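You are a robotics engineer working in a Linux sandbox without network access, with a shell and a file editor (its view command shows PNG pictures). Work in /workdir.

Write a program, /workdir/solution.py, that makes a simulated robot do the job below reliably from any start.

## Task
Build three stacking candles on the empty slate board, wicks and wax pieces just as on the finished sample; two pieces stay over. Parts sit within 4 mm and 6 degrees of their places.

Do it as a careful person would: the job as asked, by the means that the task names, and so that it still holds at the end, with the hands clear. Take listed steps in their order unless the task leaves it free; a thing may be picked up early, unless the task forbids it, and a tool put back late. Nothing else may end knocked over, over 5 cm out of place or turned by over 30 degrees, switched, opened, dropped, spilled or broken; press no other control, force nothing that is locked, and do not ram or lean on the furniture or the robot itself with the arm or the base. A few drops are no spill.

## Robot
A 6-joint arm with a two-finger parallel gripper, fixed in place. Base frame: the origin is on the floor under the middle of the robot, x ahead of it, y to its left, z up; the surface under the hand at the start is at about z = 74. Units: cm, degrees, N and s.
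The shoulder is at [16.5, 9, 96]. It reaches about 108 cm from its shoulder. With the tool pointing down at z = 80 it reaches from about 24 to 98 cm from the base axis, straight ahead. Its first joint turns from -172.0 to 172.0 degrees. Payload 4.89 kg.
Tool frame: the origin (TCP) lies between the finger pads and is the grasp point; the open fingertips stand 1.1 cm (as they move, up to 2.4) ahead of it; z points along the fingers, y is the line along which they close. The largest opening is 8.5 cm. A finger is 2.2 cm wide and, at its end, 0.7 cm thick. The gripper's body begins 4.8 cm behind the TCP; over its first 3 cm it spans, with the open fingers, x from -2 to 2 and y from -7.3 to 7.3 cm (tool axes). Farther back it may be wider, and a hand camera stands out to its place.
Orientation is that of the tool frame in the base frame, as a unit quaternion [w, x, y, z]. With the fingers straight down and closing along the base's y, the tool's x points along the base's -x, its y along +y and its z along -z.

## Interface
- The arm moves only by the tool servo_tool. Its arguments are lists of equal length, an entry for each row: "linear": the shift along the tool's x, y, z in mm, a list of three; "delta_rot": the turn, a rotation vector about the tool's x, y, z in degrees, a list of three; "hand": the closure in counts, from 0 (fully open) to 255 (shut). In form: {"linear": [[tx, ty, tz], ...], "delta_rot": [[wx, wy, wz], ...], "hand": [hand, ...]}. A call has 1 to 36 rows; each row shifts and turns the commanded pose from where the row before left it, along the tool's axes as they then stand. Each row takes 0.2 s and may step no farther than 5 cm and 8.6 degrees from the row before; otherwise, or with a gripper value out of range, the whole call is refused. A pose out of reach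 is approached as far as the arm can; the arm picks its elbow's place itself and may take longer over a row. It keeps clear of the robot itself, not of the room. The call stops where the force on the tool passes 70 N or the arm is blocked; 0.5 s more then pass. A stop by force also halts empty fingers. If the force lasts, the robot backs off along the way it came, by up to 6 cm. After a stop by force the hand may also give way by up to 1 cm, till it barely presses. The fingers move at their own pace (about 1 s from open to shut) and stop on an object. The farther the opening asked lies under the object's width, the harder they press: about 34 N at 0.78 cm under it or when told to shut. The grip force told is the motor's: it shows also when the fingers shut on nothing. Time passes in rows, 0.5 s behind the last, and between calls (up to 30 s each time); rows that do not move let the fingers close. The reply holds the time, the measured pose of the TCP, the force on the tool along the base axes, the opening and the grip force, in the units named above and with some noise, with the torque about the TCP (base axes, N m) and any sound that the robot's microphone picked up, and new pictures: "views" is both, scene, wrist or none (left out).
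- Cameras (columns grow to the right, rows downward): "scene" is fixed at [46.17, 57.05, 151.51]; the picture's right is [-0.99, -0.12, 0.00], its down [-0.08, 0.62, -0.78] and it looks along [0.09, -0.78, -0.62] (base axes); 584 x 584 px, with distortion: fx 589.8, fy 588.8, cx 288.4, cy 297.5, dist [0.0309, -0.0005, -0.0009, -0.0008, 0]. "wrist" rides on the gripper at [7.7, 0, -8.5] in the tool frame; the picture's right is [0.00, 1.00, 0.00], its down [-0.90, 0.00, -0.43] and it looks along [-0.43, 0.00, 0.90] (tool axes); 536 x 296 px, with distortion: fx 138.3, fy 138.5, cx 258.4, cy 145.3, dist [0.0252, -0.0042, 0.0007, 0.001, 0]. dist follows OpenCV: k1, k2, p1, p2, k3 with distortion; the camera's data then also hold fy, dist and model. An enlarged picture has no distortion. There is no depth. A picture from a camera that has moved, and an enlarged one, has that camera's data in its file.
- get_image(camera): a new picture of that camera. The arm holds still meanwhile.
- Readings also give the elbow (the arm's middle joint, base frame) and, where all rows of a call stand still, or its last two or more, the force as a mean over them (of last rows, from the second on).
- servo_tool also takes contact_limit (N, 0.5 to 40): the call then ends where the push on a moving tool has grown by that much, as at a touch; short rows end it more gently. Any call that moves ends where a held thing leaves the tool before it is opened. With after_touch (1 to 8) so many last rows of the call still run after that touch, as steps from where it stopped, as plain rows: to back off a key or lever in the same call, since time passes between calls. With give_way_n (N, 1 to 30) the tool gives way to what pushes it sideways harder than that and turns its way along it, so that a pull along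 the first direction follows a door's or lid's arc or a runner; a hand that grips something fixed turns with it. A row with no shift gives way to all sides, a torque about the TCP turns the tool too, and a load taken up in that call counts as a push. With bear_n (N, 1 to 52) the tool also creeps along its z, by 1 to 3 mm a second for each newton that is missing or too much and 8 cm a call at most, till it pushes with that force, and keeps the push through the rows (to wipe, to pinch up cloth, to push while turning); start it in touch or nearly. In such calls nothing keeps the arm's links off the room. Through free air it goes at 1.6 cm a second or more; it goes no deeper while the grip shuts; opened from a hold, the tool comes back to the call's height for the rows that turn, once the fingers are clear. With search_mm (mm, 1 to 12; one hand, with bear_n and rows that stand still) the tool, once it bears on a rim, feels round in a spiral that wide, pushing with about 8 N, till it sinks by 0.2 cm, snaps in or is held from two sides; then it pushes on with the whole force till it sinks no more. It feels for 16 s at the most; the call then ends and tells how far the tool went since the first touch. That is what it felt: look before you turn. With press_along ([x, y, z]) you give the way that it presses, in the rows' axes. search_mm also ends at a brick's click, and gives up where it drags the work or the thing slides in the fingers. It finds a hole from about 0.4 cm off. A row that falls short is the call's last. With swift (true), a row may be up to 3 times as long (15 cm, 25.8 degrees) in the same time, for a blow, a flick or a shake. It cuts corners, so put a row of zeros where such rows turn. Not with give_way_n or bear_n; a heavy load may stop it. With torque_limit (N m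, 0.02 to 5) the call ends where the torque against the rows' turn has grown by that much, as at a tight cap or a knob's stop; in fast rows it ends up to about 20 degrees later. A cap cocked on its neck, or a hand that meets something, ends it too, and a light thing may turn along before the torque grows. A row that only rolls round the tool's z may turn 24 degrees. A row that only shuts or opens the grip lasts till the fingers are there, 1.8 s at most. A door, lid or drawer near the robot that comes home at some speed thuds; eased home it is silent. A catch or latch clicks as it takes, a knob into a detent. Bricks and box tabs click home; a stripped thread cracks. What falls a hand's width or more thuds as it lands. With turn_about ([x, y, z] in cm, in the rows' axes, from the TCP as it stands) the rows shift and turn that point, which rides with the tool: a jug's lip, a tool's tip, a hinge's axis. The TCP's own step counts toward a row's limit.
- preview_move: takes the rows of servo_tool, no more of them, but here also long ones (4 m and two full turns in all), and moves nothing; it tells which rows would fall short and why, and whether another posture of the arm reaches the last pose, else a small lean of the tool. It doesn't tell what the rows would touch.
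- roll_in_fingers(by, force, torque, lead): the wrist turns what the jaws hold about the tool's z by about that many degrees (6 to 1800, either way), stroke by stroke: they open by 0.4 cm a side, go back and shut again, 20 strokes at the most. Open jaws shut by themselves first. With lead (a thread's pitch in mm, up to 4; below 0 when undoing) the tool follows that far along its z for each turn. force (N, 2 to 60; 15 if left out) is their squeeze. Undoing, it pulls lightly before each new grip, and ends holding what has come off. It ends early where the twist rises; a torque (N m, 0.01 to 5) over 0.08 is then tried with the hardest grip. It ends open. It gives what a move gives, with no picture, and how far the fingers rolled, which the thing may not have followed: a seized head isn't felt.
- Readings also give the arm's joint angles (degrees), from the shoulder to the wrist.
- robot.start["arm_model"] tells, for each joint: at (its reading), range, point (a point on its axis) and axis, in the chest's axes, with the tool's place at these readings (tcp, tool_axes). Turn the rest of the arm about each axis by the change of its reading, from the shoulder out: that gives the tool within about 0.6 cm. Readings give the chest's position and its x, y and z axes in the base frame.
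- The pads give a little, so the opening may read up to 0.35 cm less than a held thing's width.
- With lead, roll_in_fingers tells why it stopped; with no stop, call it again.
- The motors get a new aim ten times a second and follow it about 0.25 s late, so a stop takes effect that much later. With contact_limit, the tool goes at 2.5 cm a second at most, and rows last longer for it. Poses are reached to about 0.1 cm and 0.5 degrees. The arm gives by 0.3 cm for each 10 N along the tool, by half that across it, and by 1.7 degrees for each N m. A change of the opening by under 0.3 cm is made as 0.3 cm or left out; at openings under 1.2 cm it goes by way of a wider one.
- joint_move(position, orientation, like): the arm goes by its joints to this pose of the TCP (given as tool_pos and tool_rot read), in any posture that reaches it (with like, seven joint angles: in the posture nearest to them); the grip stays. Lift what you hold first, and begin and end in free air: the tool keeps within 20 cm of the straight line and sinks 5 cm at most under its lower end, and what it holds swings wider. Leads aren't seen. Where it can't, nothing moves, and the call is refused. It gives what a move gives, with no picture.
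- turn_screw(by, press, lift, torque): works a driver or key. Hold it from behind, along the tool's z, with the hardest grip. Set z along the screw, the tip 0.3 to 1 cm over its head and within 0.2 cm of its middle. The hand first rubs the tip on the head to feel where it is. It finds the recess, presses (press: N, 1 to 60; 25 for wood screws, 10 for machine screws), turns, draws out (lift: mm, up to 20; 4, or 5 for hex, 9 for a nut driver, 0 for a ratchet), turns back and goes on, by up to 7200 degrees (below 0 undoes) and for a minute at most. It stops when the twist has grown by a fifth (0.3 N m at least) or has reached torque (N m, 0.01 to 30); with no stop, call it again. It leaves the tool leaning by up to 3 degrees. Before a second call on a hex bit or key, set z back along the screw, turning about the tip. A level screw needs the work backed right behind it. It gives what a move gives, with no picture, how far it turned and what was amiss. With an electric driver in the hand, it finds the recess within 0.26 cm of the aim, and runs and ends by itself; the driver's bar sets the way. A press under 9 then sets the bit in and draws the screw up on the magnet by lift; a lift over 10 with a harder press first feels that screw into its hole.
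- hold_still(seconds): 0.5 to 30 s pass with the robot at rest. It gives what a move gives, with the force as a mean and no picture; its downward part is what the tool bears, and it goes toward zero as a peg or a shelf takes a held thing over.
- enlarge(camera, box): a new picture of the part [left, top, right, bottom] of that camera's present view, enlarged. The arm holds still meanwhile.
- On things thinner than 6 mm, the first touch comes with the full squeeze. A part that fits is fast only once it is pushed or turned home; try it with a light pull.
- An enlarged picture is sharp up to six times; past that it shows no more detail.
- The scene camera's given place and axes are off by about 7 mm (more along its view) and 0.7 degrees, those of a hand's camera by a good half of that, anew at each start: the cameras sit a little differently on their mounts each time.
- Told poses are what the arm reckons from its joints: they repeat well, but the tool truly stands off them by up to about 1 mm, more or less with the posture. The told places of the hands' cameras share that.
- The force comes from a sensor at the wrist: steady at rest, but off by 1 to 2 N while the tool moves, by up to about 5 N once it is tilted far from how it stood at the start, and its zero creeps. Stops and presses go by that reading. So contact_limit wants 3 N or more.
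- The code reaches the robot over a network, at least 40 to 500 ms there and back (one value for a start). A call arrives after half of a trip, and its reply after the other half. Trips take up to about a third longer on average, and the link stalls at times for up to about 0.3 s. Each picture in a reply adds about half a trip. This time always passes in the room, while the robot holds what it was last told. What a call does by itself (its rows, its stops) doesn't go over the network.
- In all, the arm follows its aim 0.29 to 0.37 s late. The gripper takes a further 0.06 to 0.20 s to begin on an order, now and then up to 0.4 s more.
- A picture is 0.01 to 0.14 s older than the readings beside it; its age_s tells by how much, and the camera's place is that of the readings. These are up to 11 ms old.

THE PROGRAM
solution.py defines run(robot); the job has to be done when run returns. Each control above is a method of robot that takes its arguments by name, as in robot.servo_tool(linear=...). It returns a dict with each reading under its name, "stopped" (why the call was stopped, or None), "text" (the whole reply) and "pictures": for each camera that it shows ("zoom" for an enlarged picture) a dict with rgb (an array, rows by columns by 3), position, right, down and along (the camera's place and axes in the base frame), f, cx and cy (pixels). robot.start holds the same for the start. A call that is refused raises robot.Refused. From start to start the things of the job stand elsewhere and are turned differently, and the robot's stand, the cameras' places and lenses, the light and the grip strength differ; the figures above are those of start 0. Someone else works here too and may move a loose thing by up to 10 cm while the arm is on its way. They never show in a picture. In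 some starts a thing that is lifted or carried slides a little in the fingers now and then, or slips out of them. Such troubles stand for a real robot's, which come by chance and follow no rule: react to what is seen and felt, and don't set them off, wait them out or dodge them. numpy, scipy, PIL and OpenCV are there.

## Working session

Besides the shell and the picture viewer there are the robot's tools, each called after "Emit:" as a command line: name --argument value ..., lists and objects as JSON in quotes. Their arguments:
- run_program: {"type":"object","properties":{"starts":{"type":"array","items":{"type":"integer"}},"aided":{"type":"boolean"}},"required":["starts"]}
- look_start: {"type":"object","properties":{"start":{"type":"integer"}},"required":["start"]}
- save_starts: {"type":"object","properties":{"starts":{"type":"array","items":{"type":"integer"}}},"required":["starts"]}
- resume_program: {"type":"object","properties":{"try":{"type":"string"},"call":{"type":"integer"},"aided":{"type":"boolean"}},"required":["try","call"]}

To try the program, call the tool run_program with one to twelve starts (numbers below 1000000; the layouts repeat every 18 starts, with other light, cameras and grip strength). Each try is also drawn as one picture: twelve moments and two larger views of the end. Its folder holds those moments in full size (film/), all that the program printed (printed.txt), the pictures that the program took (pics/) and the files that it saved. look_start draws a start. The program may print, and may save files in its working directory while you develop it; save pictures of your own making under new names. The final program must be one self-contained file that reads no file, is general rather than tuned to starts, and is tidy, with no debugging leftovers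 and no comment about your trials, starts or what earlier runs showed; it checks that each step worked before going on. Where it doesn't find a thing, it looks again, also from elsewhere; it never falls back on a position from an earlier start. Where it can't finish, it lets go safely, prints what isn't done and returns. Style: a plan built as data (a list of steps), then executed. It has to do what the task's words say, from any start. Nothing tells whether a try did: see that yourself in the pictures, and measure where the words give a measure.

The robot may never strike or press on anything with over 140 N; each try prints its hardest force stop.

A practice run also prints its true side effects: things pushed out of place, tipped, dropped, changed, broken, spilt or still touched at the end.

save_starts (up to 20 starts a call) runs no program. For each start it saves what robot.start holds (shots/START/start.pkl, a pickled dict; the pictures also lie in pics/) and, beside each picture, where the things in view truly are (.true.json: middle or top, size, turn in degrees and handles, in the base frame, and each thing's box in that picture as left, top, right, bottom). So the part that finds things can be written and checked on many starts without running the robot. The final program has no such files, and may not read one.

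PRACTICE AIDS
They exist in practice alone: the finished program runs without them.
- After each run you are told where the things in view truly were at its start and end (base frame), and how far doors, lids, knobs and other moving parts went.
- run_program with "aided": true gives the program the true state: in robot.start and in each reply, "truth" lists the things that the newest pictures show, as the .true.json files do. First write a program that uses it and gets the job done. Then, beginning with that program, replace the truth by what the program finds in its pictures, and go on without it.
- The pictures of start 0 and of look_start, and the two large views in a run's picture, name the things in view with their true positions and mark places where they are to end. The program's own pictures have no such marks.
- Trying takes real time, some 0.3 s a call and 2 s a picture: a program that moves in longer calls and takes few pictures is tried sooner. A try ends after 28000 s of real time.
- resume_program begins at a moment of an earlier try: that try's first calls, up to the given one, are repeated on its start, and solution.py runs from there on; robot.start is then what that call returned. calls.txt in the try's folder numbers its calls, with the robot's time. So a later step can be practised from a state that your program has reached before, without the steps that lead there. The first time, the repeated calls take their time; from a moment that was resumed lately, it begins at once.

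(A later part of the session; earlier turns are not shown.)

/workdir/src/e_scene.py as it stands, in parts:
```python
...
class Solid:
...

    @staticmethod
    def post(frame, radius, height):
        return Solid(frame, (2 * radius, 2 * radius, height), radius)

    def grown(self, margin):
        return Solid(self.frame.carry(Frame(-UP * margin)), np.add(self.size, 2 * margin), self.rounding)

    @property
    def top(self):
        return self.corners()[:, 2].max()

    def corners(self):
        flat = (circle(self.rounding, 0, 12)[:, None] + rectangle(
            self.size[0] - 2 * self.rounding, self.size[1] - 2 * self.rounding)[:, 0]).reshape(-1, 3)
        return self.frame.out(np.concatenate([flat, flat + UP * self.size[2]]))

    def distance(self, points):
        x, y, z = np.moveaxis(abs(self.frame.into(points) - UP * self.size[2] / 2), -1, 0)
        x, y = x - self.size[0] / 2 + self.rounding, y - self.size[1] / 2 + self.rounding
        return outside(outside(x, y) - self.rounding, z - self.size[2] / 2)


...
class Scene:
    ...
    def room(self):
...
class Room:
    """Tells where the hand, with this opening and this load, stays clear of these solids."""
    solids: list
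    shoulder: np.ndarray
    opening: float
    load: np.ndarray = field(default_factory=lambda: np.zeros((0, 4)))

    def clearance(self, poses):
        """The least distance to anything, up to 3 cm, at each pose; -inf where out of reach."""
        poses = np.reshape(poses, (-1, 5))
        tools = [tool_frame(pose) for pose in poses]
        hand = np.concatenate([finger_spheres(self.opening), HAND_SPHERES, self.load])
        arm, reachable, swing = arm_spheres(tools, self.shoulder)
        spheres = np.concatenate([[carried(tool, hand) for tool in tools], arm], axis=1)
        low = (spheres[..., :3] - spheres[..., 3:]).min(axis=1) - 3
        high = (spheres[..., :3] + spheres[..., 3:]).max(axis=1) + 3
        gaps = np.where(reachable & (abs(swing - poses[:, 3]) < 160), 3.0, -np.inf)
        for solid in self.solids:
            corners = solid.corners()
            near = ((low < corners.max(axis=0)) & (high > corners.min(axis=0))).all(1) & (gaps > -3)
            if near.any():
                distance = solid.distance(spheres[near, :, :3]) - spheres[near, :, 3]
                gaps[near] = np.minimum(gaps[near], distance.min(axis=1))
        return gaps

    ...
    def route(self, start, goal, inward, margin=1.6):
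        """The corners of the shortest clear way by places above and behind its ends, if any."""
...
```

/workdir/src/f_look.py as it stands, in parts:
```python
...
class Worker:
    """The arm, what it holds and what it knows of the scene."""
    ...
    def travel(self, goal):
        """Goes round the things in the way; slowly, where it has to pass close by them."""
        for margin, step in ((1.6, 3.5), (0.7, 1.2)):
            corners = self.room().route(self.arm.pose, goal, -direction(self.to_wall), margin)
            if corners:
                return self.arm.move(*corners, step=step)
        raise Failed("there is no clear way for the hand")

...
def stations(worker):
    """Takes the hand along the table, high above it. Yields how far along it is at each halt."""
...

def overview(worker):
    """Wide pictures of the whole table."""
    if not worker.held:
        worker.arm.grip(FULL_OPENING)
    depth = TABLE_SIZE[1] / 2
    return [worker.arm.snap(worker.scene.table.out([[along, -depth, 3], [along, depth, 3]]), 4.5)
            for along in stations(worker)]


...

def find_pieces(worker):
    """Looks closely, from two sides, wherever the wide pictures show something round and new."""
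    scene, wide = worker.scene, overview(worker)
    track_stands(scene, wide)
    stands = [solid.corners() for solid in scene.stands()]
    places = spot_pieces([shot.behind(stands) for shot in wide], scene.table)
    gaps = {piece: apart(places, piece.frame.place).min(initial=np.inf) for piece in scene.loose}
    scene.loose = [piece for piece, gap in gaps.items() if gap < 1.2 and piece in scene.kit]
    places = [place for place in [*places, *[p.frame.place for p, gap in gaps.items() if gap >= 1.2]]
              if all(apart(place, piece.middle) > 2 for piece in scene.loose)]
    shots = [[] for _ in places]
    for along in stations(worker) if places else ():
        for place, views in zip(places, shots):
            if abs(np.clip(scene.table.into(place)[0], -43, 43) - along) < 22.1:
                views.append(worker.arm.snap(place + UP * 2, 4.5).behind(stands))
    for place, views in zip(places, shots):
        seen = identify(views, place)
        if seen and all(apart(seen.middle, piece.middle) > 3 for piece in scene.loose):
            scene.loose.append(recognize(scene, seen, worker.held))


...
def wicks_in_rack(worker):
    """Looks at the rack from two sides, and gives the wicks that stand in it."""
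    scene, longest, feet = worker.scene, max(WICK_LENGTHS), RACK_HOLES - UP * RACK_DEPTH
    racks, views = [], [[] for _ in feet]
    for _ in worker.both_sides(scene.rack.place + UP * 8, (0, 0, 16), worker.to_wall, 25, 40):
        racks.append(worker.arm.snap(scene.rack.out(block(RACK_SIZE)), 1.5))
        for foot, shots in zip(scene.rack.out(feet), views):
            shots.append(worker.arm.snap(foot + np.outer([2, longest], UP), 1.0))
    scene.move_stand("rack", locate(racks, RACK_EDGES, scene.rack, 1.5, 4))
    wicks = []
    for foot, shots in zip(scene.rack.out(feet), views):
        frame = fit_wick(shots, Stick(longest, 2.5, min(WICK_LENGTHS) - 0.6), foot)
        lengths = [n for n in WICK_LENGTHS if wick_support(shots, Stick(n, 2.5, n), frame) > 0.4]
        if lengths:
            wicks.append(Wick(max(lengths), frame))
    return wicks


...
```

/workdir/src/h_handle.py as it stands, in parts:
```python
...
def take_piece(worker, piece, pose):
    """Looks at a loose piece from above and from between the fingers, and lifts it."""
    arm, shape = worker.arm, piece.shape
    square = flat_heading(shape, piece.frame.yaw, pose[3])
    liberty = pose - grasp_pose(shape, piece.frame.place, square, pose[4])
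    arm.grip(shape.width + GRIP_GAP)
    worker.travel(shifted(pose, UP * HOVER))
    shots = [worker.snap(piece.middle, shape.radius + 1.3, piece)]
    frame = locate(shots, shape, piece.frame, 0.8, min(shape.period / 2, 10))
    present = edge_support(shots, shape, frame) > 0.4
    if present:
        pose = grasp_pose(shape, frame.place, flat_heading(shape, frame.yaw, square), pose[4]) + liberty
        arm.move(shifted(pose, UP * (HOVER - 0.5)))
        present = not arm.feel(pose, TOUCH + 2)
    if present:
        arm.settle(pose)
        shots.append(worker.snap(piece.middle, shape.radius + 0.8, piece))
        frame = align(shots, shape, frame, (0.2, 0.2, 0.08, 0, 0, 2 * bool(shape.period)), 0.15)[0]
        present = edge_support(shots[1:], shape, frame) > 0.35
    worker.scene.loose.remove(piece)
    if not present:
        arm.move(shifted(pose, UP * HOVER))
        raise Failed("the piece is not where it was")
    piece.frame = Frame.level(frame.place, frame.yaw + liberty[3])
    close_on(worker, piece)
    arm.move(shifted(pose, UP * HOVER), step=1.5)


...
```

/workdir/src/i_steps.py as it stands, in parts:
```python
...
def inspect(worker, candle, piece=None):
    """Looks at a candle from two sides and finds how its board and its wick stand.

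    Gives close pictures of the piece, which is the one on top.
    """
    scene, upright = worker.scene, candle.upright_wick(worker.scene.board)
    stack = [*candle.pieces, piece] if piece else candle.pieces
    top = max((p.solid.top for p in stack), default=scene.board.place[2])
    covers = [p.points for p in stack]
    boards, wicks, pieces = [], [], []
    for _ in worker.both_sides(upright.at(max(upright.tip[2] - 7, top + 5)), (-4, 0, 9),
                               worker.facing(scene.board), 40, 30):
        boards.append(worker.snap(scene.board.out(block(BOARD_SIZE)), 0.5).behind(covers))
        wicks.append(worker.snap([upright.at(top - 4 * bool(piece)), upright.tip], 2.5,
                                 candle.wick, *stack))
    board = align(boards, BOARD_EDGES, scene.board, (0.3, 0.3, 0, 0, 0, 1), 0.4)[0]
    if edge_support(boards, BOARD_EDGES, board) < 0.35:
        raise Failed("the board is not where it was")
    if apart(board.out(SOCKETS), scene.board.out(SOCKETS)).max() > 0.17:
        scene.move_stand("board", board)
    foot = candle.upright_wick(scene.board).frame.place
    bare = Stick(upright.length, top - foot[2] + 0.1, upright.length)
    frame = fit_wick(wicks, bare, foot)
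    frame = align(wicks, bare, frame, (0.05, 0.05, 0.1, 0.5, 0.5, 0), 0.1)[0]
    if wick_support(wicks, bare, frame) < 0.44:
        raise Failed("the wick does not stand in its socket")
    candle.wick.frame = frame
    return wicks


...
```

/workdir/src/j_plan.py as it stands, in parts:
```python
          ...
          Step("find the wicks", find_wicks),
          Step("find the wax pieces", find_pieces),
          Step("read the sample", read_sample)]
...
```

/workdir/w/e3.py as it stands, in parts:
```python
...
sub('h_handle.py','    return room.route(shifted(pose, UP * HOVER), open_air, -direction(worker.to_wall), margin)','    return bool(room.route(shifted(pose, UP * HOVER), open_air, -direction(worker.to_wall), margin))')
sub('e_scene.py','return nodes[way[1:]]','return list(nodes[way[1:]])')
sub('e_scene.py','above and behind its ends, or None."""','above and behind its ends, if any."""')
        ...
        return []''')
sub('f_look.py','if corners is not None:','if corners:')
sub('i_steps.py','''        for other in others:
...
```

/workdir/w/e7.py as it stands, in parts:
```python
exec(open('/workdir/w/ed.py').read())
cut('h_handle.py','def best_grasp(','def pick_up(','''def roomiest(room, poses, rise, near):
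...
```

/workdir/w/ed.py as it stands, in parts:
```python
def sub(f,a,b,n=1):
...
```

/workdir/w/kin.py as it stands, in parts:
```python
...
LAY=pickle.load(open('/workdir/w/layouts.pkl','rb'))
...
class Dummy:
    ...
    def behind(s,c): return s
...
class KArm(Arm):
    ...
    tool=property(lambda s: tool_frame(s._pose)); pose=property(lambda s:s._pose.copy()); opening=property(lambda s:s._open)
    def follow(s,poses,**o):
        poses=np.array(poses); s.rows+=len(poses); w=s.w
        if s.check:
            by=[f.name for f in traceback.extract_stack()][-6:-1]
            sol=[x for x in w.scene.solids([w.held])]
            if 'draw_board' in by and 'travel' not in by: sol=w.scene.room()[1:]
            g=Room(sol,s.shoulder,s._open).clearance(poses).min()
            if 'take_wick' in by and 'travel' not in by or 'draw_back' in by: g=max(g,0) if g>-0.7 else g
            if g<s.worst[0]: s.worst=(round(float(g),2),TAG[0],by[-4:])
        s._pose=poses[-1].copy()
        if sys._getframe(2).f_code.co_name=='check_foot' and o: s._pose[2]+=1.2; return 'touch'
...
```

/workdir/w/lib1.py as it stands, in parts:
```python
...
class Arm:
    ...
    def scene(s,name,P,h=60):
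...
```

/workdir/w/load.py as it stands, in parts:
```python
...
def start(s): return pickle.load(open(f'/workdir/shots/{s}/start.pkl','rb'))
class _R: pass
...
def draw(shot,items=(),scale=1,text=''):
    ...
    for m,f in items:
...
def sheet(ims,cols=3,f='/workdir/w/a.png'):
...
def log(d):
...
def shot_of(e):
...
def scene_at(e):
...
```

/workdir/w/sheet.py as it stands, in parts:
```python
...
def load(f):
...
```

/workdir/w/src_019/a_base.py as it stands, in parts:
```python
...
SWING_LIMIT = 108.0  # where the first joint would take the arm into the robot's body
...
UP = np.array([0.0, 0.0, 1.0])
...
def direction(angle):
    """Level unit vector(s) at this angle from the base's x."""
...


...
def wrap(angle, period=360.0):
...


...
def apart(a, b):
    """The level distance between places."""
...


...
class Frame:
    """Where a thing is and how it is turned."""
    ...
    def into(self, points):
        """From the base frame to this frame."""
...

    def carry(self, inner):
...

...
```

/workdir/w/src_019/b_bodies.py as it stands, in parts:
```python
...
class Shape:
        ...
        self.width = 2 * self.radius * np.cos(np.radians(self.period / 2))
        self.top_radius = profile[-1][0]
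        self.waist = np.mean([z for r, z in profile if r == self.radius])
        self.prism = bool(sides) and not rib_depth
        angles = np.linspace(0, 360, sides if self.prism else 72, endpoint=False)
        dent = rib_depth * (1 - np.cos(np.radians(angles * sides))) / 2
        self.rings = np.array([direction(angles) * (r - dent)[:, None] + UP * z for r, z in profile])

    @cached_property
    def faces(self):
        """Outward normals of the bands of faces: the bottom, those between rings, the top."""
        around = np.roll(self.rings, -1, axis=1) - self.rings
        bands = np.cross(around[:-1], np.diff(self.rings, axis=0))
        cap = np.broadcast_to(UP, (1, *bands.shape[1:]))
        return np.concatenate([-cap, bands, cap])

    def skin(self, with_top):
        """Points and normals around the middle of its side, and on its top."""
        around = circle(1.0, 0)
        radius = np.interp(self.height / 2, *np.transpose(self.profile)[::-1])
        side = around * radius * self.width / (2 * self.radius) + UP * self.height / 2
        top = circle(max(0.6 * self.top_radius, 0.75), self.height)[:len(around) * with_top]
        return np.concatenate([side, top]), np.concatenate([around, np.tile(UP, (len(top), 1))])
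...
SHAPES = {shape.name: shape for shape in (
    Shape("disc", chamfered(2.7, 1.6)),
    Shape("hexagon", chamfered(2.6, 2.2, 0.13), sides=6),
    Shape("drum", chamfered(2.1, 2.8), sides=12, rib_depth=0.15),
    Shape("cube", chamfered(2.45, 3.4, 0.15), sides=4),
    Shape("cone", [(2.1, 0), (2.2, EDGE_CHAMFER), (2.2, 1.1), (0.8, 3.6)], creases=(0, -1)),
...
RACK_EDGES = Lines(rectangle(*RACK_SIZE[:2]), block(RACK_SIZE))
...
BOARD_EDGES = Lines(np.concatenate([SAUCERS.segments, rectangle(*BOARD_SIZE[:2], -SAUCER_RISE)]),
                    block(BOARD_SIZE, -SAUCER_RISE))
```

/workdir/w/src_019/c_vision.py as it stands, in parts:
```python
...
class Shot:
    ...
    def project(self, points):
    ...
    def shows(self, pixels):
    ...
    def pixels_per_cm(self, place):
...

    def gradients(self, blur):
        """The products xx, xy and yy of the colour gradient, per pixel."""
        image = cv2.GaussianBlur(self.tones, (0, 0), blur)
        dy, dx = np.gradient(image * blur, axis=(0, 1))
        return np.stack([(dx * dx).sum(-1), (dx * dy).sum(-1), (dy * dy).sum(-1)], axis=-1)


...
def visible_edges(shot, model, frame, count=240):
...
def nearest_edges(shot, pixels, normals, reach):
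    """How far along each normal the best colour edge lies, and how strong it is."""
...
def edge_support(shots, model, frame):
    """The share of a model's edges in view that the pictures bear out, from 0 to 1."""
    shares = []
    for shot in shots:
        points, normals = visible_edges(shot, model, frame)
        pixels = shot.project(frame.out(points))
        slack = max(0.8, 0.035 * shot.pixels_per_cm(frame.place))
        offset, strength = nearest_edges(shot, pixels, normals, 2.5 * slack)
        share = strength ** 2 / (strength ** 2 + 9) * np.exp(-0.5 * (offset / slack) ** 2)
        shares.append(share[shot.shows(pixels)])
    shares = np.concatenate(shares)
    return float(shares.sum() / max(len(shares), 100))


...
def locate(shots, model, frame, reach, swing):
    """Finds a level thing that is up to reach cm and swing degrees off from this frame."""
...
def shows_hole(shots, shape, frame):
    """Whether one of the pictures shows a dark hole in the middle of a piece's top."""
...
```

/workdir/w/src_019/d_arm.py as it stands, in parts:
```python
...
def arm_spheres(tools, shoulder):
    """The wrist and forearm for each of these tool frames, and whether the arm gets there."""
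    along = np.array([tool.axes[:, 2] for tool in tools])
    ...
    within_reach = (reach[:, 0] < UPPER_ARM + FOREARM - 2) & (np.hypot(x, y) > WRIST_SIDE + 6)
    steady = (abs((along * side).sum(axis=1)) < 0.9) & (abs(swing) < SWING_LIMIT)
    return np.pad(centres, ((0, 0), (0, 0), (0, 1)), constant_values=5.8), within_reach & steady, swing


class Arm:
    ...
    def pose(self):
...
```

```bash
cd /workdir; grep -B12 -A14 FAILED runs/021_start3014/notes.txt | cut -c1-200; grep -E "STOP.*left the|FAILED" -B3 runs/021_start3012/notes.txt | cut -c1-260; grep -h "check_foot pic.*lean" runs/021_*/notes.txt | awk '{printf "%s;", substr($0,22)}'
```

```text
    locate read_turns pic 66 Stacked [ 0.08 -0.14  0.  ] rot [  0.    0.  -44.9]
    locate read_turns pic 68 Stacked [ 0.08 -0.13  0.  ] rot [ 0.   0.  45.2]
    locate read_turns pic 70 Stacked [ 0.08 -0.14  0.  ] rot [0.  0.  0.7]
    locate read_turns pic 72 Stacked [ 0.08 -0.14  0.  ] rot [  0.    0.  -44.9]
    locate read_turns pic 74 Stacked [ 0.07 -0.14  0.  ] rot [  0.   0. -30.]
    locate read_turns pic 76 Stacked [ 0.05 -0.11  0.  ] rot [0.  0.  0.5]
#122 t=135 draw the board out from the sill 
#122 t=135 move a ball aside 
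    locate take_piece pic 77 ball [-0.79  0.62  0.  ] rot [0. 0. 0.]
    edge_support take_piece pic 77 ball 0.43
    align take_piece pic 78 ball [-0.01  0.    0.  ] rot [0. 0. 0.]
    edge_support take_piece pic 78 ball 0.40
  FAILED the fingers did not close on it as they should ['move_aside', 'take_piece', 'f', 'close_on']
#159 t=190 move a ball aside (attempt 1)
    locate take_piece pic 92 ball [ 0.04 -0.08  0.  ] rot [0. 0. 0.]
    edge_support take_piece pic 92 ball 0.89
    align take_piece pic 93 ball [-0.01  0.02  0.03] rot [0. 0. 0.]
    edge_support take_piece pic 93 ball 0.91
    close_on take_piece pic 93 width 4.28 pose [ 71.03 -58.32  76.98 -44.79  20.01]
    check_hold pic 94 ball [ 0.03  0.06 -0.  ] lean 20.1
  #175 ['follow', 'feel', 'lower', 'f'] STOP stopped in row 8: the force on the tool changed by as much as was asked; the commanded pose now lies on the ro [46.61, -52.86, 76.98] [0.5, -0.3, 0.2] 4.28
    lower set_down pic 94 short 0.22
#177 t=224 stand the wick of candle 3 
    align take_wick pic 95 Stick [-0.04 -0.04  0.  ] rot [-0.1  0.1  0. ]
    edge_support take_wick pic 95 Stick 0.87
    close_on take_wick pic 95 width 0.60 pose [ 66.93 -31.91  81.12 -44.87  34.9 ]
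  #188 ['follow', 'feel', 'check_foot', 'check_foot'] STOP stopped in row 19: the force on the tool changed by as much as was asked; the commanded pose now lies on the r [55.87, -61.24, 82.7] [1.6, -0
    align take_piece pic 120 drum [-0.05  0.04  0.05] rot [ 0.   0.  -0.1]
    edge_support take_piece pic 120 drum 0.68
    close_on take_piece pic 120 width 4.03 pose [ 63.41  -8.26  76.66 -45.1   35.01]
  #308 ['follow', 'move', 'travel', 'slip_on'] STOP stopped in row 5: the held thing left the tool; the commanded pose is now the measured one [60.38, -21.14, 87.91] [-0.2, 0.4, 1.2] 2.88 []
  FAILED the hand did not arrive (stopped in row 5: the held thing left the tool; the commanded pose is now the measured one) ['thread', 'slip_on', 'travel', 'move']
--
    wick_support inspect pic 188 0.85
    locate take_piece pic 189 drum [-0.58 -0.02  0.  ] rot [ 0.   0.  -9.7]
    edge_support take_piece pic 189 drum 0.27
  FAILED the piece is not where it was ['thread', 'take_piece']
--
    align take_piece pic 221 ball [-0.1   0.09  0.07] rot [0. 0. 0.]
    edge_support take_piece pic 221 ball 0.92
    close_on take_piece pic 221 width 4.28 pose [ 89.13 -16.12  76.9  -44.97  34.98]
  #643 ['follow', 'move', 'take_piece', 'thread'] STOP stopped in row 5: the held thing left the tool; the commanded pose is now the measured one [89.2, -16.22, 81.86] [1.3, 0.8, 0.8] 3.24 []
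  FAILED the hand did not arrive (stopped in row 5: the held thing left the tool; the commanded pose is now the measured one) ['thread', 'take_piece', 'move']
 [ 0.11  0.03 -0.09] lean 35.8; [ 0.03 -0.02 -0.08] lean 36.7; [-0.01 -0.02 -0.06] lean 35.3; [ 0.02 -0.   -0.04] lean 36.6; [ 0.01  0.03 -0.07] lean 36.5; [-0.02  0.   -0.06] lean 34.9; [ 0.11  0.04 -0.07] lean 35.8; [ 0.06 -0.   -0.08] lean 36.4; [ 0.25 -0.03 -0.08] lean 31.6; [-0.05  0.07 -0.13] lean 37.5; [-0.04  0.01 -0.05] lean 37.2; [ 0.08  0.   -0.03] lean 34.4; [0.06 0.13 0.02] lean 36.6; [0.06 0.1  0.02] lean 36.0; [0.04 0.09 0.  ] lean 34.0; [0.06 0.01 0.01] lean 36.3; [-0.09  0.01  0.02] lean 37.8; [ 0.06  0.01 -0.01] lean 34.0; [ 0.2  -0.01 -0.08] lean 34.7; [ 0.13  0.02 -0.07] lean 35.1; [ 0.2  -0.01 -0.06] lean 32.3; [ 0.06  0.08 -0.09] lean 36.2;2 [ 0.1   0.02 -0.1 ] lean 35.6;8 [ 0.06  0.03 -0.06] lean 33.8;
```

```bash
cd /workdir; cat > w/t11.py <<'E'
exec(open('/workdir/w/load.py').read())
st=start(3008); r=_R(); r.start=st; w=Worker(r); T=w.scene.table; T2=scene_at(pickle.load(open('w/layouts.pkl','rb'))[2]).table
print(w.arm.pose,st['joint angles'],T.place,T.yaw,T2.place,T2.yaw,T.into(w.arm.pose[:3]),w.room().clearance([w.arm.pose]))
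ims=[st['pictures'][c]['rgb'] for c in ('scene','wrist')]
L=log('021_start3014')
for k in (77,78): ims.append(draw(shot_of(L[k]),[],1,str(k)))
sheet(ims,2)
E
python w/t11.py
```

```text
[ -2.66 -55.97 105.16   0.11  -0.11] [-112.5, 9.2, 0.0, 93.5, 102.7, 90.0, -112.5] [ 48.17 -43.66  74.  ] -134.72914875322442 [ 48.93 -43.22  74.  ] -135.0409130162571 [ 44.52 -27.45  31.16] [-inf]
```

View /workdir/w/a.png

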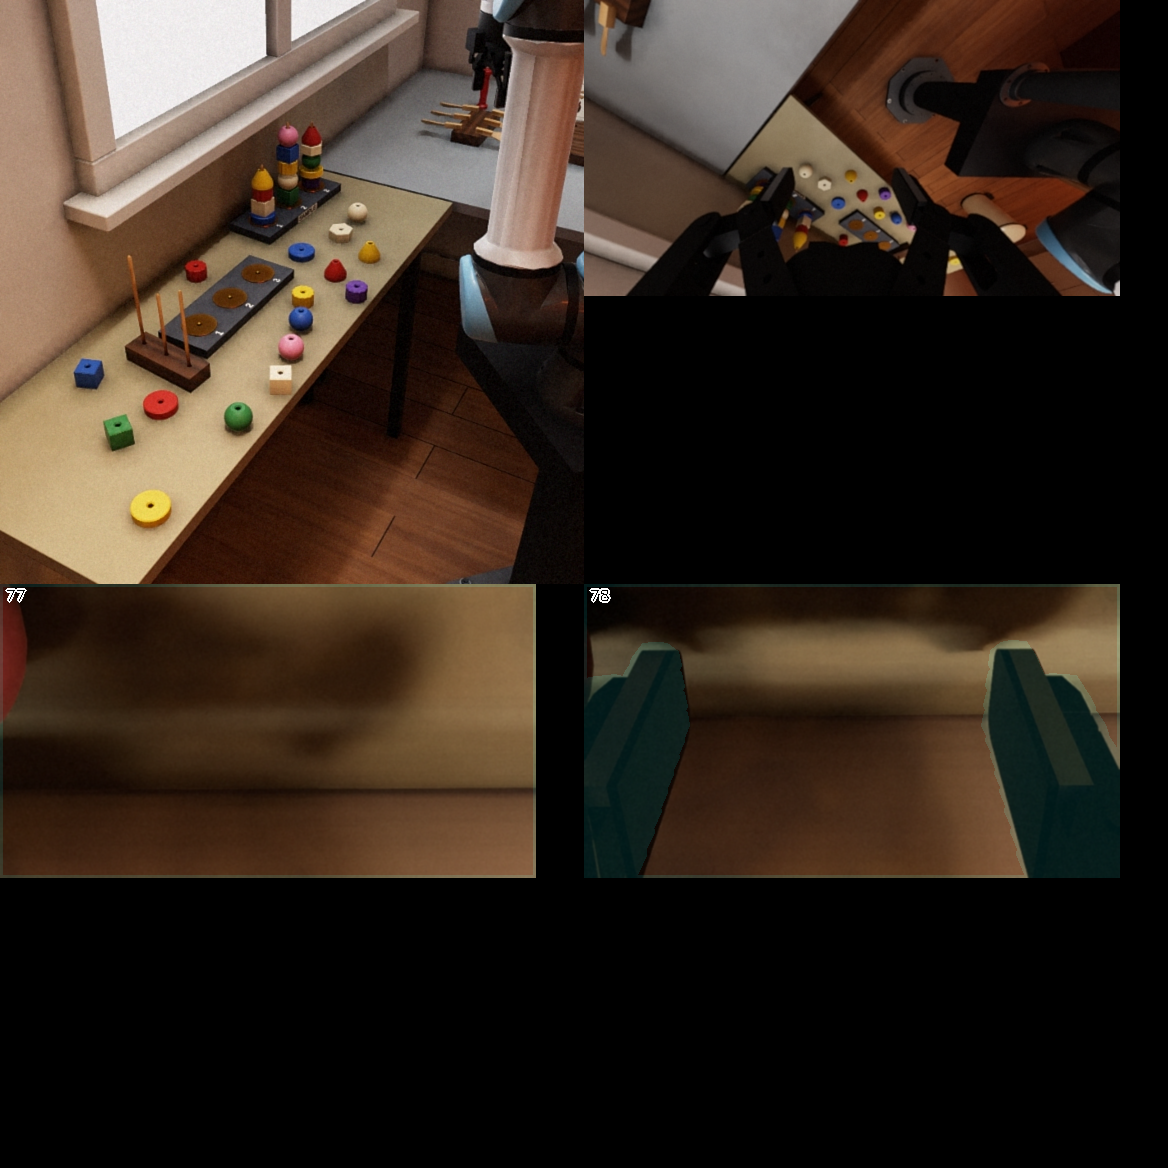

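Emit:
save_starts --starts '[5000,5001,5002,5003,5004,5005,5006,5007,5008,5009,5010,5011,5012,5013,5014,5015,5016,5017,5018,5019]'

```text
shots/5000: start.pkl, pics/000_scene.true.json, pics/000_wrist.true.json
shots/5001: start.pkl, pics/000_scene.true.json, pics/000_wrist.true.json
shots/5002: start.pkl, pics/000_scene.true.json, pics/000_wrist.true.json
shots/5003: start.pkl, pics/000_scene.true.json, pics/000_wrist.true.json
shots/5004: start.pkl, pics/000_scene.true.json, pics/000_wrist.true.json
shots/5005: start.pkl, pics/000_scene.true.json, pics/000_wrist.true.json
shots/5006: start.pkl, pics/000_scene.true.json, pics/000_wrist.true.json
shots/5007: start.pkl, pics/000_scene.true.json, pics/000_wrist.true.json
shots/5008: start.pkl, pics/000_scene.true.json, pics/000_wrist.true.json
shots/5009: start.pkl, pics/000_scene.true.json, pics/000_wrist.true.json
shots/5010: start.pkl, pics/000_scene.true.json, pics/000_wrist.true.json
shots/5011: start.pkl, pics/000_scene.true.json, pics/000_wrist.true.json
shots/5012: start.pkl, pics/000_scene.true.json, pics/000_wrist.true.json
shots/5013: start.pkl, pics/000_scene.true.json, pics/000_wrist.true.json
shots/5014: start.pkl, pics/000_scene.true.json, pics/000_wrist.true.json
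shots/5015: start.pkl, pics/000_scene.true.json, pics/000_wrist.true.json
shots/5016: start.pkl, pics/000_scene.true.json, pics/000_wrist.true.json
shots/5017: start.pkl, pics/000_scene.true.json, pics/000_wrist.true.json
shots/5018: start.pkl, pics/000_scene.true.json, pics/000_wrist.true.json
shots/5019: start.pkl, pics/000_scene.true.json, pics/000_wrist.true.json
```

Emit:
save_starts --starts '[5020,5021,5022,5023,5024,5025,5026,5027,5028,5029,5030,5031,5032,5033,5034,5035,5036,5037,5038,5039]'

```text
shots/5020: start.pkl, pics/000_scene.true.json, pics/000_wrist.true.json
shots/5021: start.pkl, pics/000_scene.true.json, pics/000_wrist.true.json
shots/5022: start.pkl, pics/000_scene.true.json, pics/000_wrist.true.json
shots/5023: start.pkl, pics/000_scene.true.json, pics/000_wrist.true.json
shots/5024: start.pkl, pics/000_scene.true.json, pics/000_wrist.true.json
shots/5025: start.pkl, pics/000_scene.true.json, pics/000_wrist.true.json
shots/5026: start.pkl, pics/000_scene.true.json, pics/000_wrist.true.json
shots/5027: start.pkl, pics/000_scene.true.json, pics/000_wrist.true.json
shots/5028: start.pkl, pics/000_scene.true.json, pics/000_wrist.true.json
shots/5029: start.pkl, pics/000_scene.true.json, pics/000_wrist.true.json
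shots/5030: start.pkl, pics/000_scene.true.json, pics/000_wrist.true.json
shots/5031: start.pkl, pics/000_scene.true.json, pics/000_wrist.true.json
shots/5032: start.pkl, pics/000_scene.true.json, pics/000_wrist.true.json
shots/5033: start.pkl, pics/000_scene.true.json, pics/000_wrist.true.json
shots/5034: start.pkl, pics/000_scene.true.json, pics/000_wrist.true.json
shots/5035: start.pkl, pics/000_scene.true.json, pics/000_wrist.true.json
shots/5036: start.pkl, pics/000_scene.true.json, pics/000_wrist.true.json
shots/5037: start.pkl, pics/000_scene.true.json, pics/000_wrist.true.json
shots/5038: start.pkl, pics/000_scene.true.json, pics/000_wrist.true.json
shots/5039: start.pkl, pics/000_scene.true.json, pics/000_wrist.true.json
```

```bash
cd /workdir; cat > w/stats.py <<'E'
import re,glob,sys,collections
import numpy as np
S=collections.defaultdict(list)
for f in sorted(sum((glob.glob('/workdir/runs/%s/notes.txt'%p) for p in sys.argv[1:]),[])):
    prev=None
    for l in open(f):
        m=re.match(r'\s+edge_support (\w+) pic (\d+) (\w+) ([\d.]+)',l) or re.match(r'\s+wick_support (\w+) pic (\d+)() ([\d.]+)',l)
        if m:
            key=m.group(1)+':'+('piece' if m.group(3).islower() else m.group(3) or 'wick')
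            if key=='take_piece:piece': key+=' 2' if prev==key+' 1' else ' 1'
            prev=key; S[key].append((float(m.group(4)),m.group(3),f.split('/')[3],m.group(2)))
        elif 'FAILED' in l: prev=None
for k,v in S.items():
    v.sort(); print(k,len(v),'median %.2f'%v[len(v)//2][0],' '.join('%.2f/%s/%s/%s'%(a,b[:4],c[9:],d) for a,b,c,d in v[:7]))
E
python w/stats.py '019*' '02*'
```

```text
find_stands:Lines 19 median 0.82 0.76/Line/3006/4 0.77/Line/16/4 0.79/Line/3009/4 0.79/Line/3010/4 0.80/Line/11/4 0.81/Line/10/4 0.81/Line/17/4
calibrate:Lines 19 median 0.85 0.76/Line/16/11 0.77/Line/11/11 0.77/Line/3011/11 0.80/Line/3007/11 0.83/Line/15/11 0.83/Line/3013/11 0.84/Line/3009/11
take_piece:piece 1 280 median 0.78 0.27/drum/10/147 0.27/drum/3012/189 0.30/cube/11/144 0.43/ball/3014/77 0.56/cube/14/78 0.57/cube/3011/133 0.57/disc/12/190
take_piece:piece 2 277 median 0.75 0.40/ball/3014/78 0.51/disc/13/104 0.54/drum/3011/148 0.57/drum/11/198 0.58/disc/3010/185 0.58/disc/3011/180 0.59/disc/3009/108
take_wick:Stick 56 median 0.85 0.68/Stic/7/85 0.68/Stic/3010/90 0.68/Stic/3010/96 0.73/Stic/7/154 0.74/Stic/7/85 0.74/Stic/3009/97 0.75/Stic/3006/90
insert_wick:Lines 35 median 0.72 0.21/Line/12/83 0.60/Line/10/80 0.61/Line/10/86 0.61/Line/11/91 0.62/Line/17/82 0.64/Line/13/88 0.64/Line/14/82
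inspect:Lines 376 median 0.63 0.44/Line/10/139 0.47/Line/11/101 0.48/Line/10/117 0.51/Line/10/183 0.52/Line/7/260 0.53/Line/7/191 0.53/Line/3006/112
inspect:Stick 172 median 0.81 0.19/Stic/10/130 0.21/Stic/10/99 0.22/Stic/10/139 0.22/Stic/10/90 0.25/Stic/10/108 0.25/Stic/7/260 0.26/Stic/7/123
draw_board:Lines 4 median 0.84 0.82/Line/16/88 0.83/Line/16/77 0.84/Line/11/80 0.86/Line/11/89
misfit_of:piece 248 median 0.68 0.39/drum/7/291 0.48/ball/3009/173 0.49/drum/3013/124 0.51/drum/7/184 0.51/drum/3010/126 0.52/ball/17/169 0.52/drum/3010/158
check_foot:Lines 30 median 0.72 0.59/Line/10/80 0.62/Line/3011/80 0.64/Line/3009/86 0.66/Line/3012/84 0.67/Line/10/86 0.67/Line/3010/91 0.67/Line/3012/96
inspect:wick 204 median 0.79 0.51//10/165 0.53//3006/172 0.54//10/96 0.56//10/139 0.58//10/132 0.58//3006/144 0.58//3009/173
pull_board:Lines 1 median 0.79 0.79/Line/3011/78
```

```bash
cd /workdir; cat > w/t12.py <<'E'
exec(open('/workdir/w/load.py').read())
import re
def grain(s):
    t=cv2.blur(s.tones,(1,3)); return float(np.median(np.linalg.norm(np.gradient(t,axis=1),axis=2)))
def sup(shots,model,frame,ks):
    out=[]
    for k in ks:
        shares=[]
        for shot in shots:
            points,normals=visible_edges(shot,model,frame); pixels=shot.project(frame.out(points))
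            slack=max(.8,.035*shot.pixels_per_cm(frame.place)); o,s=nearest_edges(shot,pixels,normals,2.5*slack)
            g=grain(shot)
            s=np.maximum(s-k*g,0); sh=s**2/(s**2+(9 if k==0 else 4))*np.exp(-.5*(o/slack)**2); shares.append(sh[shot.shows(pixels)])
        shares=np.concatenate(shares); out.append(shares.sum()/max(len(shares),100))
    return out
KS=(0,1,1.5,2,2.5)
T=[];F=[];G={}
for d in ['021_start3014','021_start3009','021_start3013','021_start3010','021_start3011','019_start13']:
    L=log(d); gs=[]
    for e in L:
        sc=None
        if e['by'][1]=='take_piece' or (e['by'][1]=='inspect' and 'misfit_of' in e['by'] and e['radius']==2.5 and L[e['n']-2]['radius']==2.5):
            sc=scene_at(e); shot=shot_of(e); gs.append(grain(shot))
            if e['by'][1]=='take_piece':
                p=min(sc.loose,key=lambda p:apart(p.middle,e['target'])); shots=[shot]; f=p.frame; shape=p.shape; kind='take'
            else:
                c=sc.candles[int(e['tag'][-1])-1]; l=c.layers[int(re.search(r'piece (\d)',e['tag']).group(1))-1]; shots=[shot_of(L[e['n']-2]),shot]; f=sc.board.carry(l.seat); shape=l.shape; kind='seat'
            g=locate(shots,shape,f,.8,min(shape.period/2,10)); r=sup(shots,shape,g,KS)
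            (F if (d,e['n']) in (('021_start3014',77),('021_start3014',78)) else T).append((r,kind,d,e['n'],shape.name))
            if kind=='seat':
                g=locate(shots,shape,Frame(f.place+UP*shape.height,f.axes),.5,shape.period/2); F.append((sup(shots,shape,g,KS),kind,d,e['n'],shape.name))
    print(d,'grain',np.percentile(gs,[10,50,90]))
for k in range(len(KS)):
    for kind in ('take','seat'):
        t=np.sort([x[0][k] for x in T if x[1]==kind]); f=np.sort([x[0][k] for x in F if x[1]==kind]); print(KS[k],kind,'true',t[:5],np.median(t).round(2),'false',f[-5:],np.median(f).round(2))
E
python w/t12.py
```

```text
021_start3014 grain [0.89 1.33 1.91]
021_start3009 grain [1.18 2.05 2.66]
021_start3013 grain [1.13 1.87 2.29]
021_start3010 grain [1.06 1.69 2.42]
021_start3011 grain [0.51 0.85 1.14]
019_start13 grain [0.53 0.84 1.21]
0 take true [0.42 0.47 0.48 0.49 0.51] 0.73 false [0.42 0.43] 0.43
0 seat true [0.48 0.49 0.51 0.52 0.56] 0.67 false [0.42 0.42 0.45 0.46 0.47] 0.33
1 take true [0.43 0.48 0.48 0.48 0.51] 0.74 false [0.3  0.39] 0.34
1 seat true [0.46 0.49 0.52 0.52 0.56] 0.67 false [0.41 0.41 0.41 0.42 0.46] 0.24
1.5 take true [0.42 0.45 0.47 0.48 0.49] 0.73 false [0.2  0.29] 0.25
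1.5 seat true [0.45 0.48 0.51 0.52 0.56] 0.67 false [0.38 0.39 0.39 0.4  0.44] 0.22
2 take true [0.41 0.43 0.46 0.47 0.47] 0.72 false [0.14 0.21] 0.18
2 seat true [0.44 0.48 0.5  0.52 0.55] 0.67 false [0.36 0.37 0.37 0.38 0.43] 0.2
2.5 take true [0.4  0.4  0.46 0.46 0.46] 0.72 false [0.11 0.14] 0.12
2.5 seat true [0.43 0.47 0.49 0.51 0.55] 0.66 false [0.35 0.35 0.36 0.36 0.42] 0.19
```

```bash
cd /workdir; cat > w/e8.py <<'E'
exec(open('/workdir/w/ed.py').read())
sub('c_vision.py','''    def gradients(self, blur):''','''    @cached_property
    def grain(self):
        """The usual strength of the edges that are only noise."""
        slopes = np.gradient(cv2.blur(self.tones[:, ::2], (1, 1)), axis=0)
        return float(np.median(np.linalg.norm(slopes, axis=2)))

    def gradients(self, blur):''')
sub('c_vision.py','cv2.blur(self.tones[:, ::2], (1, 1)), axis=0)','cv2.blur(self.tones, (1, 3)), axis=1)')
sub('c_vision.py','''        share = strength ** 2 / (strength ** 2 + 9) * np.exp(-0.5 * (offset / slack) ** 2)
''','''        power = np.maximum(strength - 2 * shot.grain, 0) ** 2
        share = power / (power + 4) * np.exp(-0.5 * (offset / slack) ** 2)
''')
# the first joint may be farther out at the start than it is ever sent
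sub('d_arm.py','''    """The wrist and forearm for each of these tool frames, and whether the arm gets there."""''','''    """For each tool frame: the wrist and forearm, whether they get there, and the first joint."""''')
sub('d_arm.py','''    steady = (abs((along * side).sum(axis=1)) < 0.9) & (abs(swing) < SWING_LIMIT)
''','''    steady = abs((along * side).sum(axis=1)) < 0.9
''')
sub('e_scene.py','''np.zeros((0, 4)))
''','''np.zeros((0, 4)))
    swing_limit: float = SWING_LIMIT
''')
sub('e_scene.py','''        gaps = np.where(reachable & (abs(swing - poses[:, 3]) < 160), 3.0, -np.inf)
''','''        reachable &= (abs(swing) < self.swing_limit) & (abs(swing - poses[:, 3]) < 160)
        gaps = np.where(reachable, 3.0, -np.inf)
''')
sub('f_look.py','''        for margin, step in ((1.6, 3.5), (0.7, 1.2)):
            corners = self.room().route(self.arm.pose, goal, -direction(self.to_wall), margin)
''','''        room = replace(self.room(), swing_limit=max(SWING_LIMIT, abs(self.arm.swing) + 2))
        for margin, step in ((1.6, 3.5), (0.7, 1.2)):
            corners = room.route(self.arm.pose, goal, -direction(self.to_wall), margin)
''')
sub('d_arm.py','''    @property
    def pose(self):
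        tool, joints = self.tool, self.reading["joint angles"]
        roughly = joints[0] - joints[-1]
''','''    @property
    def swing(self):
        return self.reading["joint angles"][0]

    @property
    def pose(self):
        tool, roughly = self.tool, self.swing - self.reading["joint angles"][-1]
''')
E
python w/e8.py; sed -i 's/^    def follow(s,poses,\*\*o):/    swing=property(lambda s: arm_spheres([s.tool],s.shoulder)[2][0])\n&/' w/kin.py
cat > w/t13.py <<'E'
import sys; sys.argv=sys.argv[:1]
exec(open('/workdir/w/kin.py').read())
for s in [3008,*range(5000,5040)]:
    st=start(s); r=_R(); r.start=st; w=Worker(r); T=w.scene.table; T2=scene_at(LAY[s%18]).table; pose=w.arm.pose
    w.arm=KArm(w,w.arm.shoulder,pose); w.arm.check=False; c=w.room().clearance([pose])[0]
    try: list(stations(w)); ok='ok'
    except Failed as e: ok=str(e)
    if ok!='ok' or c<2 or apart(T.place,T2.place)>2.5 or abs(wrap(T.yaw-T2.yaw))>2: print(s,ok,'j0',st['joint angles'][0],'tool',T2.into(pose[:3]),pose[3:],c,'table err',T2.into(T.place),wrap(T.yaw-T2.yaw))
E
python w/t13.py; python w/t3.py | cut -c1-150 | head -30
```

```text
3008 ok j0 -112.5 tool [ 45.52 -27.44  31.16] [ 0.11 -0.11] -inf table err [ 0.85 -0.23  0.  ] 0.31176426303267135
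5010 ok j0 -97.3 tool [ 30.6  -24.65  31.65] [0. 0.] 3.0 table err [-0.22 -2.7   0.  ] 0.2870819642635354
5018 ok j0 -62.6 tool [ -1.86 -34.52  26.86] [0.11 0.  ] 3.0 table err [ 0.1  -0.28  0.  ] -2.0128161964115634
5023 ok j0 -33.4 tool [-21.67 -39.41  30.56] [0.11 0.  ] 3.0 table err [-2.57 -1.6   0.  ] 0.2528102874724425
5026 ok j0 -2.6 tool [-24.35 -43.83  35.63] [0. 0.] 3.0 table err [-2.24 -2.83  0.  ] 0.24613880652233888
5027 ok j0 -38.3 tool [-23.59 -30.24  28.24] [0. 0.] 3.0 table err [-3.13 -0.81  0.  ] 0.2824021393997782
5033 ok j0 -49.5 tool [-10.42 -25.61  26.7 ] [-0.   -0.11] 3.0 table err [-2.75  1.28  0.  ] 0.4010673979246633
5036 ok j0 -109.8 tool [ 32.41 -45.36  32.44] [0.11 0.  ] -inf table err [-0.97  0.78  0.  ] 0.30876591880772253
5039 ok j0 -26.4 tool [-14.95 -27.45  27.88] [0.   0.11] 3.0 table err [-3.24 -0.58  0.  ] 0.2435842769264127
017_start0 [(16.7, [0.73, 0.82, 0.15]), (14.1, [0.86, 0.23, 0.0]), (19.9, [0.77, 0.76, 0.91])]
017_start1 [(16.7, [0.61, 0.66, 0.02]), (14.1, [0.77, 0.18, 0.0]), (19.9, [0.7, 0.71, 0.61])]
017_start2 [(16.7, [0.66, 0.65, 0.03]), (14.1, [0.77, 0.16, 0.0]), (19.9, [0.7, 0.67, 0.49])]
017_start3 [(16.7, [0.62, 0.7, 0.04]), (14.1, [0.77, 0.08, 0.0]), (19.9, [0.62, 0.61, 0.75])]
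017_start4 [(16.7, [0.5, 0.52, 0.01]), (14.1, [0.67, 0.18, 0.0]), (19.9, [0.61, 0.65, 0.7])]
017_start5 [(16.7, [0.6, 0.72, 0.09]), (14.1, [0.76, 0.16, 0.0]), (19.9, [0.62, 0.67, 0.73])]
018_start1 [(16.7, [0.63, 0.68, 0.02]), (14.1, [0.77, 0.2, 0.0]), (19.9, [0.7, 0.73, 0.64])]
018_start4 [(16.7, [0.55, 0.65, 0.02]), (14.1, [0.56, 0.19, 0.0]), (19.9, [0.6, 0.63, 0.68])]
018_start6 [(16.7, [0.67, 0.76, 0.15]), (14.1, [0.84, 0.04, 0.14]), (19.9, [0.76, 0.72, 0.86])]
018_start7 [(16.7, [0.6, 0.62, 0.16]), (14.1, [0.75, 0.03, 0.0]), (19.9, [0.61, 0.54, 0.45])]
018_start8 [(16.7, [0.62, 0.69, 0.11]), (14.1, [0.84, 0.02, 0.08]), (19.9, [0.71, 0.73, 0.83])]
018_start9 [(16.7, [0.67, 0.76, 0.07]), (14.1, [0.81, 0.1, 0.01]), (19.9, [0.7, 0.74, 0.68])]
019_start10 [(16.7, [0.53, 0.65, 0.04]), (14.1, [0.76, 0.14, 0.0]), (19.9, [0.62, 0.66, 0.71])]
019_start11 [(16.7, [0.69, 0.71, 0.14]), (14.1, [0.83, 0.1, 0.02]), (19.9, [0.71, 0.75, 0.84])]
019_start12 [(16.7, [0.7, 0.76, 0.17]), (14.1, [0.8, 0.19, 0.0]), (19.9, [0.75, 0.77, 0.66])]
019_start13 [(16.7, [0.68, 0.8, 0.16]), (14.1, [0.83, 0.15, 0.0]), (19.9, [0.77, 0.77, 0.66])]
019_start14 [(16.7, [0.76, 0.8, 0.23]), (14.1, [0.83, 0.09, 0.02]), (19.9, [0.69, 0.74, 0.66])]
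019_start15 [(16.7, [0.68, 0.79, 0.12]), (14.1, [0.78, 0.14, 0.01]), (19.9, [0.75, 0.78, 0.79])]
019_start16 [(16.7, [0.63, 0.69, 0.11]), (14.1, [0.8, 0.13, 0.01]), (19.9, [0.72, 0.72, 0.79])]
019_start17 [(16.7, [0.56, 0.72, 0.01]), (14.1, [0.78, 0.08, 0.0]), (19.9, [0.65, 0.67, 0.78])]
019_start7 [(16.7, [0.61, 0.66, 0.14]), (14.1, [0.75, 0.04, 0.0]), (19.9, [0.62, 0.56, 0.55])]
```

```bash
cd /workdir; sed -i 's/Stick(n, 2.5, n), frame) > 0.4\]/Stick(n, 2.5, n), frame) > 0.35]/' src/f_look.py; cat > w/t14.py <<'E'
exec(open('/workdir/w/load.py').read())
import collections
R=collections.defaultdict(list)
for d in sys.argv[1:]:
    L=log(d); e1=[e for e in L if e['state']['candles']][0]; sc=scene_at(e1)
    g=[e for e in L if e['by'][1]=='find_pieces' and e['tag'].startswith('find the wax')]
    groups=collections.defaultdict(list)
    for e in g: groups[tuple(e['target'].round(2))].append(e)
    stands=[s.corners() for s in sc.stands()]
    for t,es in groups.items():
        shots=[shot_of(e).behind(stands) for e in es]; place=np.array(t)-UP*2
        frames={s:locate(shots,s,Frame(place),2.0,s.period/2) for s in SHAPES.values()}
        sup={s:edge_support(shots,s,f) for s,f in frames.items()}; o=sorted(sup,key=sup.get)
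        p=min(sc.kit,key=lambda p:apart(p.frame.place,place))
        if apart(p.frame.place,place)<2.5:
            R['true'].append((round(sup[p.shape],2),p.shape.name,d)); R['ratio'].append((round(sup[p.shape]/max(v for s,v in sup.items() if s is not p.shape),2),p.shape.name,d))
        else: R['false'].append((-round(sup[o[-1]],2),shows_hole(shots,o[-1],frames[o[-1]]),d))
    wide=[shot_of(e) for e in L if 'overview' in e['by'] or e['by'][1]=='find_pieces'and e['radius']==4.5 and e['target'].size==6]
    wide=[shot_of(e) for e in L if e['tag'].startswith('find the wax') and e['target'].size==6]
    R['wide board'].append(round(edge_support(wide,BOARD_EDGES,sc.board),2)); R['wide sample'].append(round(edge_support(wide,BOARD_EDGES,sc.sample),2)); R['wide rack'].append(round(edge_support(wide,RACK_EDGES,sc.rack),2))
for k,v in R.items(): print(k,sorted(v)[:6])
E
(python w/t14.py 021_start3006 021_start3007 021_start3009 021_start3010 > w/k1.txt & python w/t14.py 021_start3011 021_start3012 021_start3013 021_start3014 >w/k2.txt; wait); cat w/k1.txt w/k2.txt; python w/t2.py | sed -n '1,22p'
```

```text
019_start7 234 3 0 0.0 [0.06 0.09]
019_start10 90 1 0 0.0 [0.04 0.05]
019_start10 139 1 0 0.0 [0.16 0.1 ]
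019_start7 260 3 0 0.0 [0.09 0.08]
019_start7 273 3 0 0.0 [0.06 0.2 ]
019_start7 123 3 0 0.01 [0.12 0.07]
019_start10 99 1 0 0.01 [0.08 0.07]
019_start7 291 3 1 0.05 [0.13 0.01]
019_start7 249 3 0 0.01 [0.07 0.08]
019_start7 136 3 0 0.01 [0.14 0.22]
019_start7 304 3 1 0.01 [0.05 0.06]
019_start7 147 3 0 0.14 [0.15 0.05]
019_start7 284 3 0 0.09 [0.16 0.06]
019_start10 108 1 0 0.11 [0.28 0.07]
019_start10 117 1 0 0.07 [0.11 0.12]
019_start10 130 1 0 0.08 [0.23 0.13]
019_start13 169 2 5 0.54 [0.2  0.87]
019_start7 230 2 5 0.52 [0.83 0.22]
018_start1 204 3 5 0.53 [0.82 0.25]
018_start9 224 3 5 0.58 [0.28 0.89]
018_start9 137 1 4 0.61 [0.94 0.29]
019_start13 208 3 5 0.61 [0.31 0.91]Traceback (most recent call last):
  File "/workdir/w/t14.py", line 8, in <module>
    for e in g: groups[tuple(e['target'].round(2))].append(e)
                ~~~~~~^^^^^^^^^^^^^^^^^^^^^^^^^^^^^
TypeError: unhashable type: 'numpy.ndarray'
Traceback (most recent call last):
  File "/workdir/w/t14.py", line 8, in <module>
    for e in g: groups[tuple(e['target'].round(2))].append(e)
                ~~~~~~^^^^^^^^^^^^^^^^^^^^^^^^^^^^^
TypeError: unhashable type: 'numpy.ndarray'
```

```bash
cd /workdir; sed -i "s/g=\[e for e in L if e\['by'\]\[1\]=='find_pieces' and /g=[e for e in L if e['target'].size==3 and /" w/t14.py; (python w/t14.py 021_start3006 021_start3007 021_start3009 021_start3010 > w/k1.txt & python w/t14.py 021_start3011 021_start3012 021_start3013 021_start3014 >w/k2.txt; wait); cat w/k1.txt w/k2.txt | sed 's/021_start//g'
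```

```text
true [(0.48, 'ball', '3009'), (0.5, 'ball', '3006'), (0.5, 'ball', '3006'), (0.51, 'drum', '3006'), (0.53, 'disc', '3006'), (0.53, 'disc', '3006')]
ratio [(1.21, 'ball', '3009'), (1.33, 'ball', '3006'), (1.39, 'ball', '3006'), (1.66, 'ball', '3009'), (1.68, 'ball', '3006'), (1.71, 'ball', '3010')]
false [(-0.64, True, '3007'), (-0.21, False, '3009'), (-0.19, False, '3006'), (-0.18, False, '3007'), (-0.11, False, '3010')]
wide board [0.71, 0.72, 0.75, 0.84]
wide sample [0.45, 0.46, 0.52, 0.55]
wide rack [0.64, 0.69, 0.69, 0.8]
true [(0.55, 'ball', '3011'), (0.59, 'cone', '3011'), (0.6, 'ball', '3011'), (0.6, 'cube', '3011'), (0.6, 'cube', '3011'), (0.6, 'disc', '3013')]
ratio [(1.75, 'drum', '3011'), (1.78, 'cube', '3011'), (1.85, 'hexagon', '3011'), (1.87, 'ball', '3011'), (1.87, 'drum', '3011'), (1.9, 'ball', '3013')]
wide board [0.77, 0.8, 0.8, 0.83]
wide sample [0.57, 0.57, 0.57, 0.59]
wide rack [0.68, 0.77, 0.81, 0.82]
```

```bash
cd /workdir; sed -i 's/wick_support(wicks, bare, frame) < 0.44/wick_support(wicks, bare, frame) < 0.35/' src/i_steps.py; sed -i 's/present = edge_support(shots, shape, frame) > 0.4/present = edge_support(shots, shape, frame) > 0.35/; s/present = edge_support(shots\[1:\], shape, frame) > 0.35/present = edge_support(shots[1:], shape, frame) > 0.3/' src/h_handle.py; grep -E "close_on|left the tool;.*\[|#[0-9]* t=" runs/021_start3012/notes.txt | grep -B2 -A2 "left the" | cut -c1-230; grep -E "close_on|left the tool;.*\[|#[0-9]* t=" runs/019_start11/notes.txt | grep -B2 -A2 "left the" | cut -c1-230; cat > w/t15.py <<'E'
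exec(open('/workdir/w/load.py').read())
ims=[]
for d,ks in (('019_start7',range(124,129)),('019_start10',range(91,96))):
    L=log(d)
    ims+=[draw(shot_of(L[k]),[],1,str(k)) for k in ks[1:4]]
sheet(ims,3)
E
python w/t15.py
```

```text
#296 t=519 put the drum, piece 3, on candle 1 
    close_on take_piece pic 120 width 4.03 pose [ 63.41  -8.26  76.66 -45.1   35.01]
  #308 ['follow', 'move', 'travel', 'slip_on'] STOP stopped in row 5: the held thing left the tool; the commanded pose is now the measured one [60.38, -21.14, 87.91] [-0.2, 0.4, 1.2] 2.88 []
  FAILED the hand did not arrive (stopped in row 5: the held thing left the tool; the commanded pose is now the measured one) ['thread', 'slip_on', 'travel', 'move']
#327 t=575 put the drum, piece 3, on candle 1 (attempt 1)
    close_on take_piece pic 133 width 4.03 pose [  63.73  -16.37   76.65 -140.74   35.03]
--
#635 t=1147 put the ball, piece 3, on candle 3 
    close_on take_piece pic 221 width 4.28 pose [ 89.13 -16.12  76.9  -44.97  34.98]
  #643 ['follow', 'move', 'take_piece', 'thread'] STOP stopped in row 5: the held thing left the tool; the commanded pose is now the measured one [89.2, -16.22, 81.86] [1.3, 0.8, 0.8] 3.24 []
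  FAILED the hand did not arrive (stopped in row 5: the held thing left the tool; the commanded pose is now the measured one) ['thread', 'take_piece', 'move']
#667 t=1201 put the ball, piece 3, on candle 3 (attempt 1)
    close_on take_piece pic 239 width 4.25 pose [ 88.95 -16.09  76.86 -45.33  34.92]
#627 t=1149 put the hexagon, piece 4, on candle 3 
    close_on take_piece pic 219 width 4.51 pose [ 20.51 -83.41  76.68 -46.73  34.96]
  #637 ['follow', 'move', 'take_piece', 'thread'] STOP stopped in row 6: the held thing left the tool; the commanded pose is now the measured one [20.48, -83.39, 81.63] [0.1, -0.6, 0.4] 3.37 []
  FAILED the hand did not arrive (stopped in row 6: the held thing left the tool; the commanded pose is now the measured one) ['thread', 'take_piece', 'move']
#668 t=1208 put the hexagon, piece 4, on candle 3 (attempt 1)
    close_on take_piece pic 244 width 4.51 pose [ 20.35 -83.52  76.64 -46.08  34.69]
```

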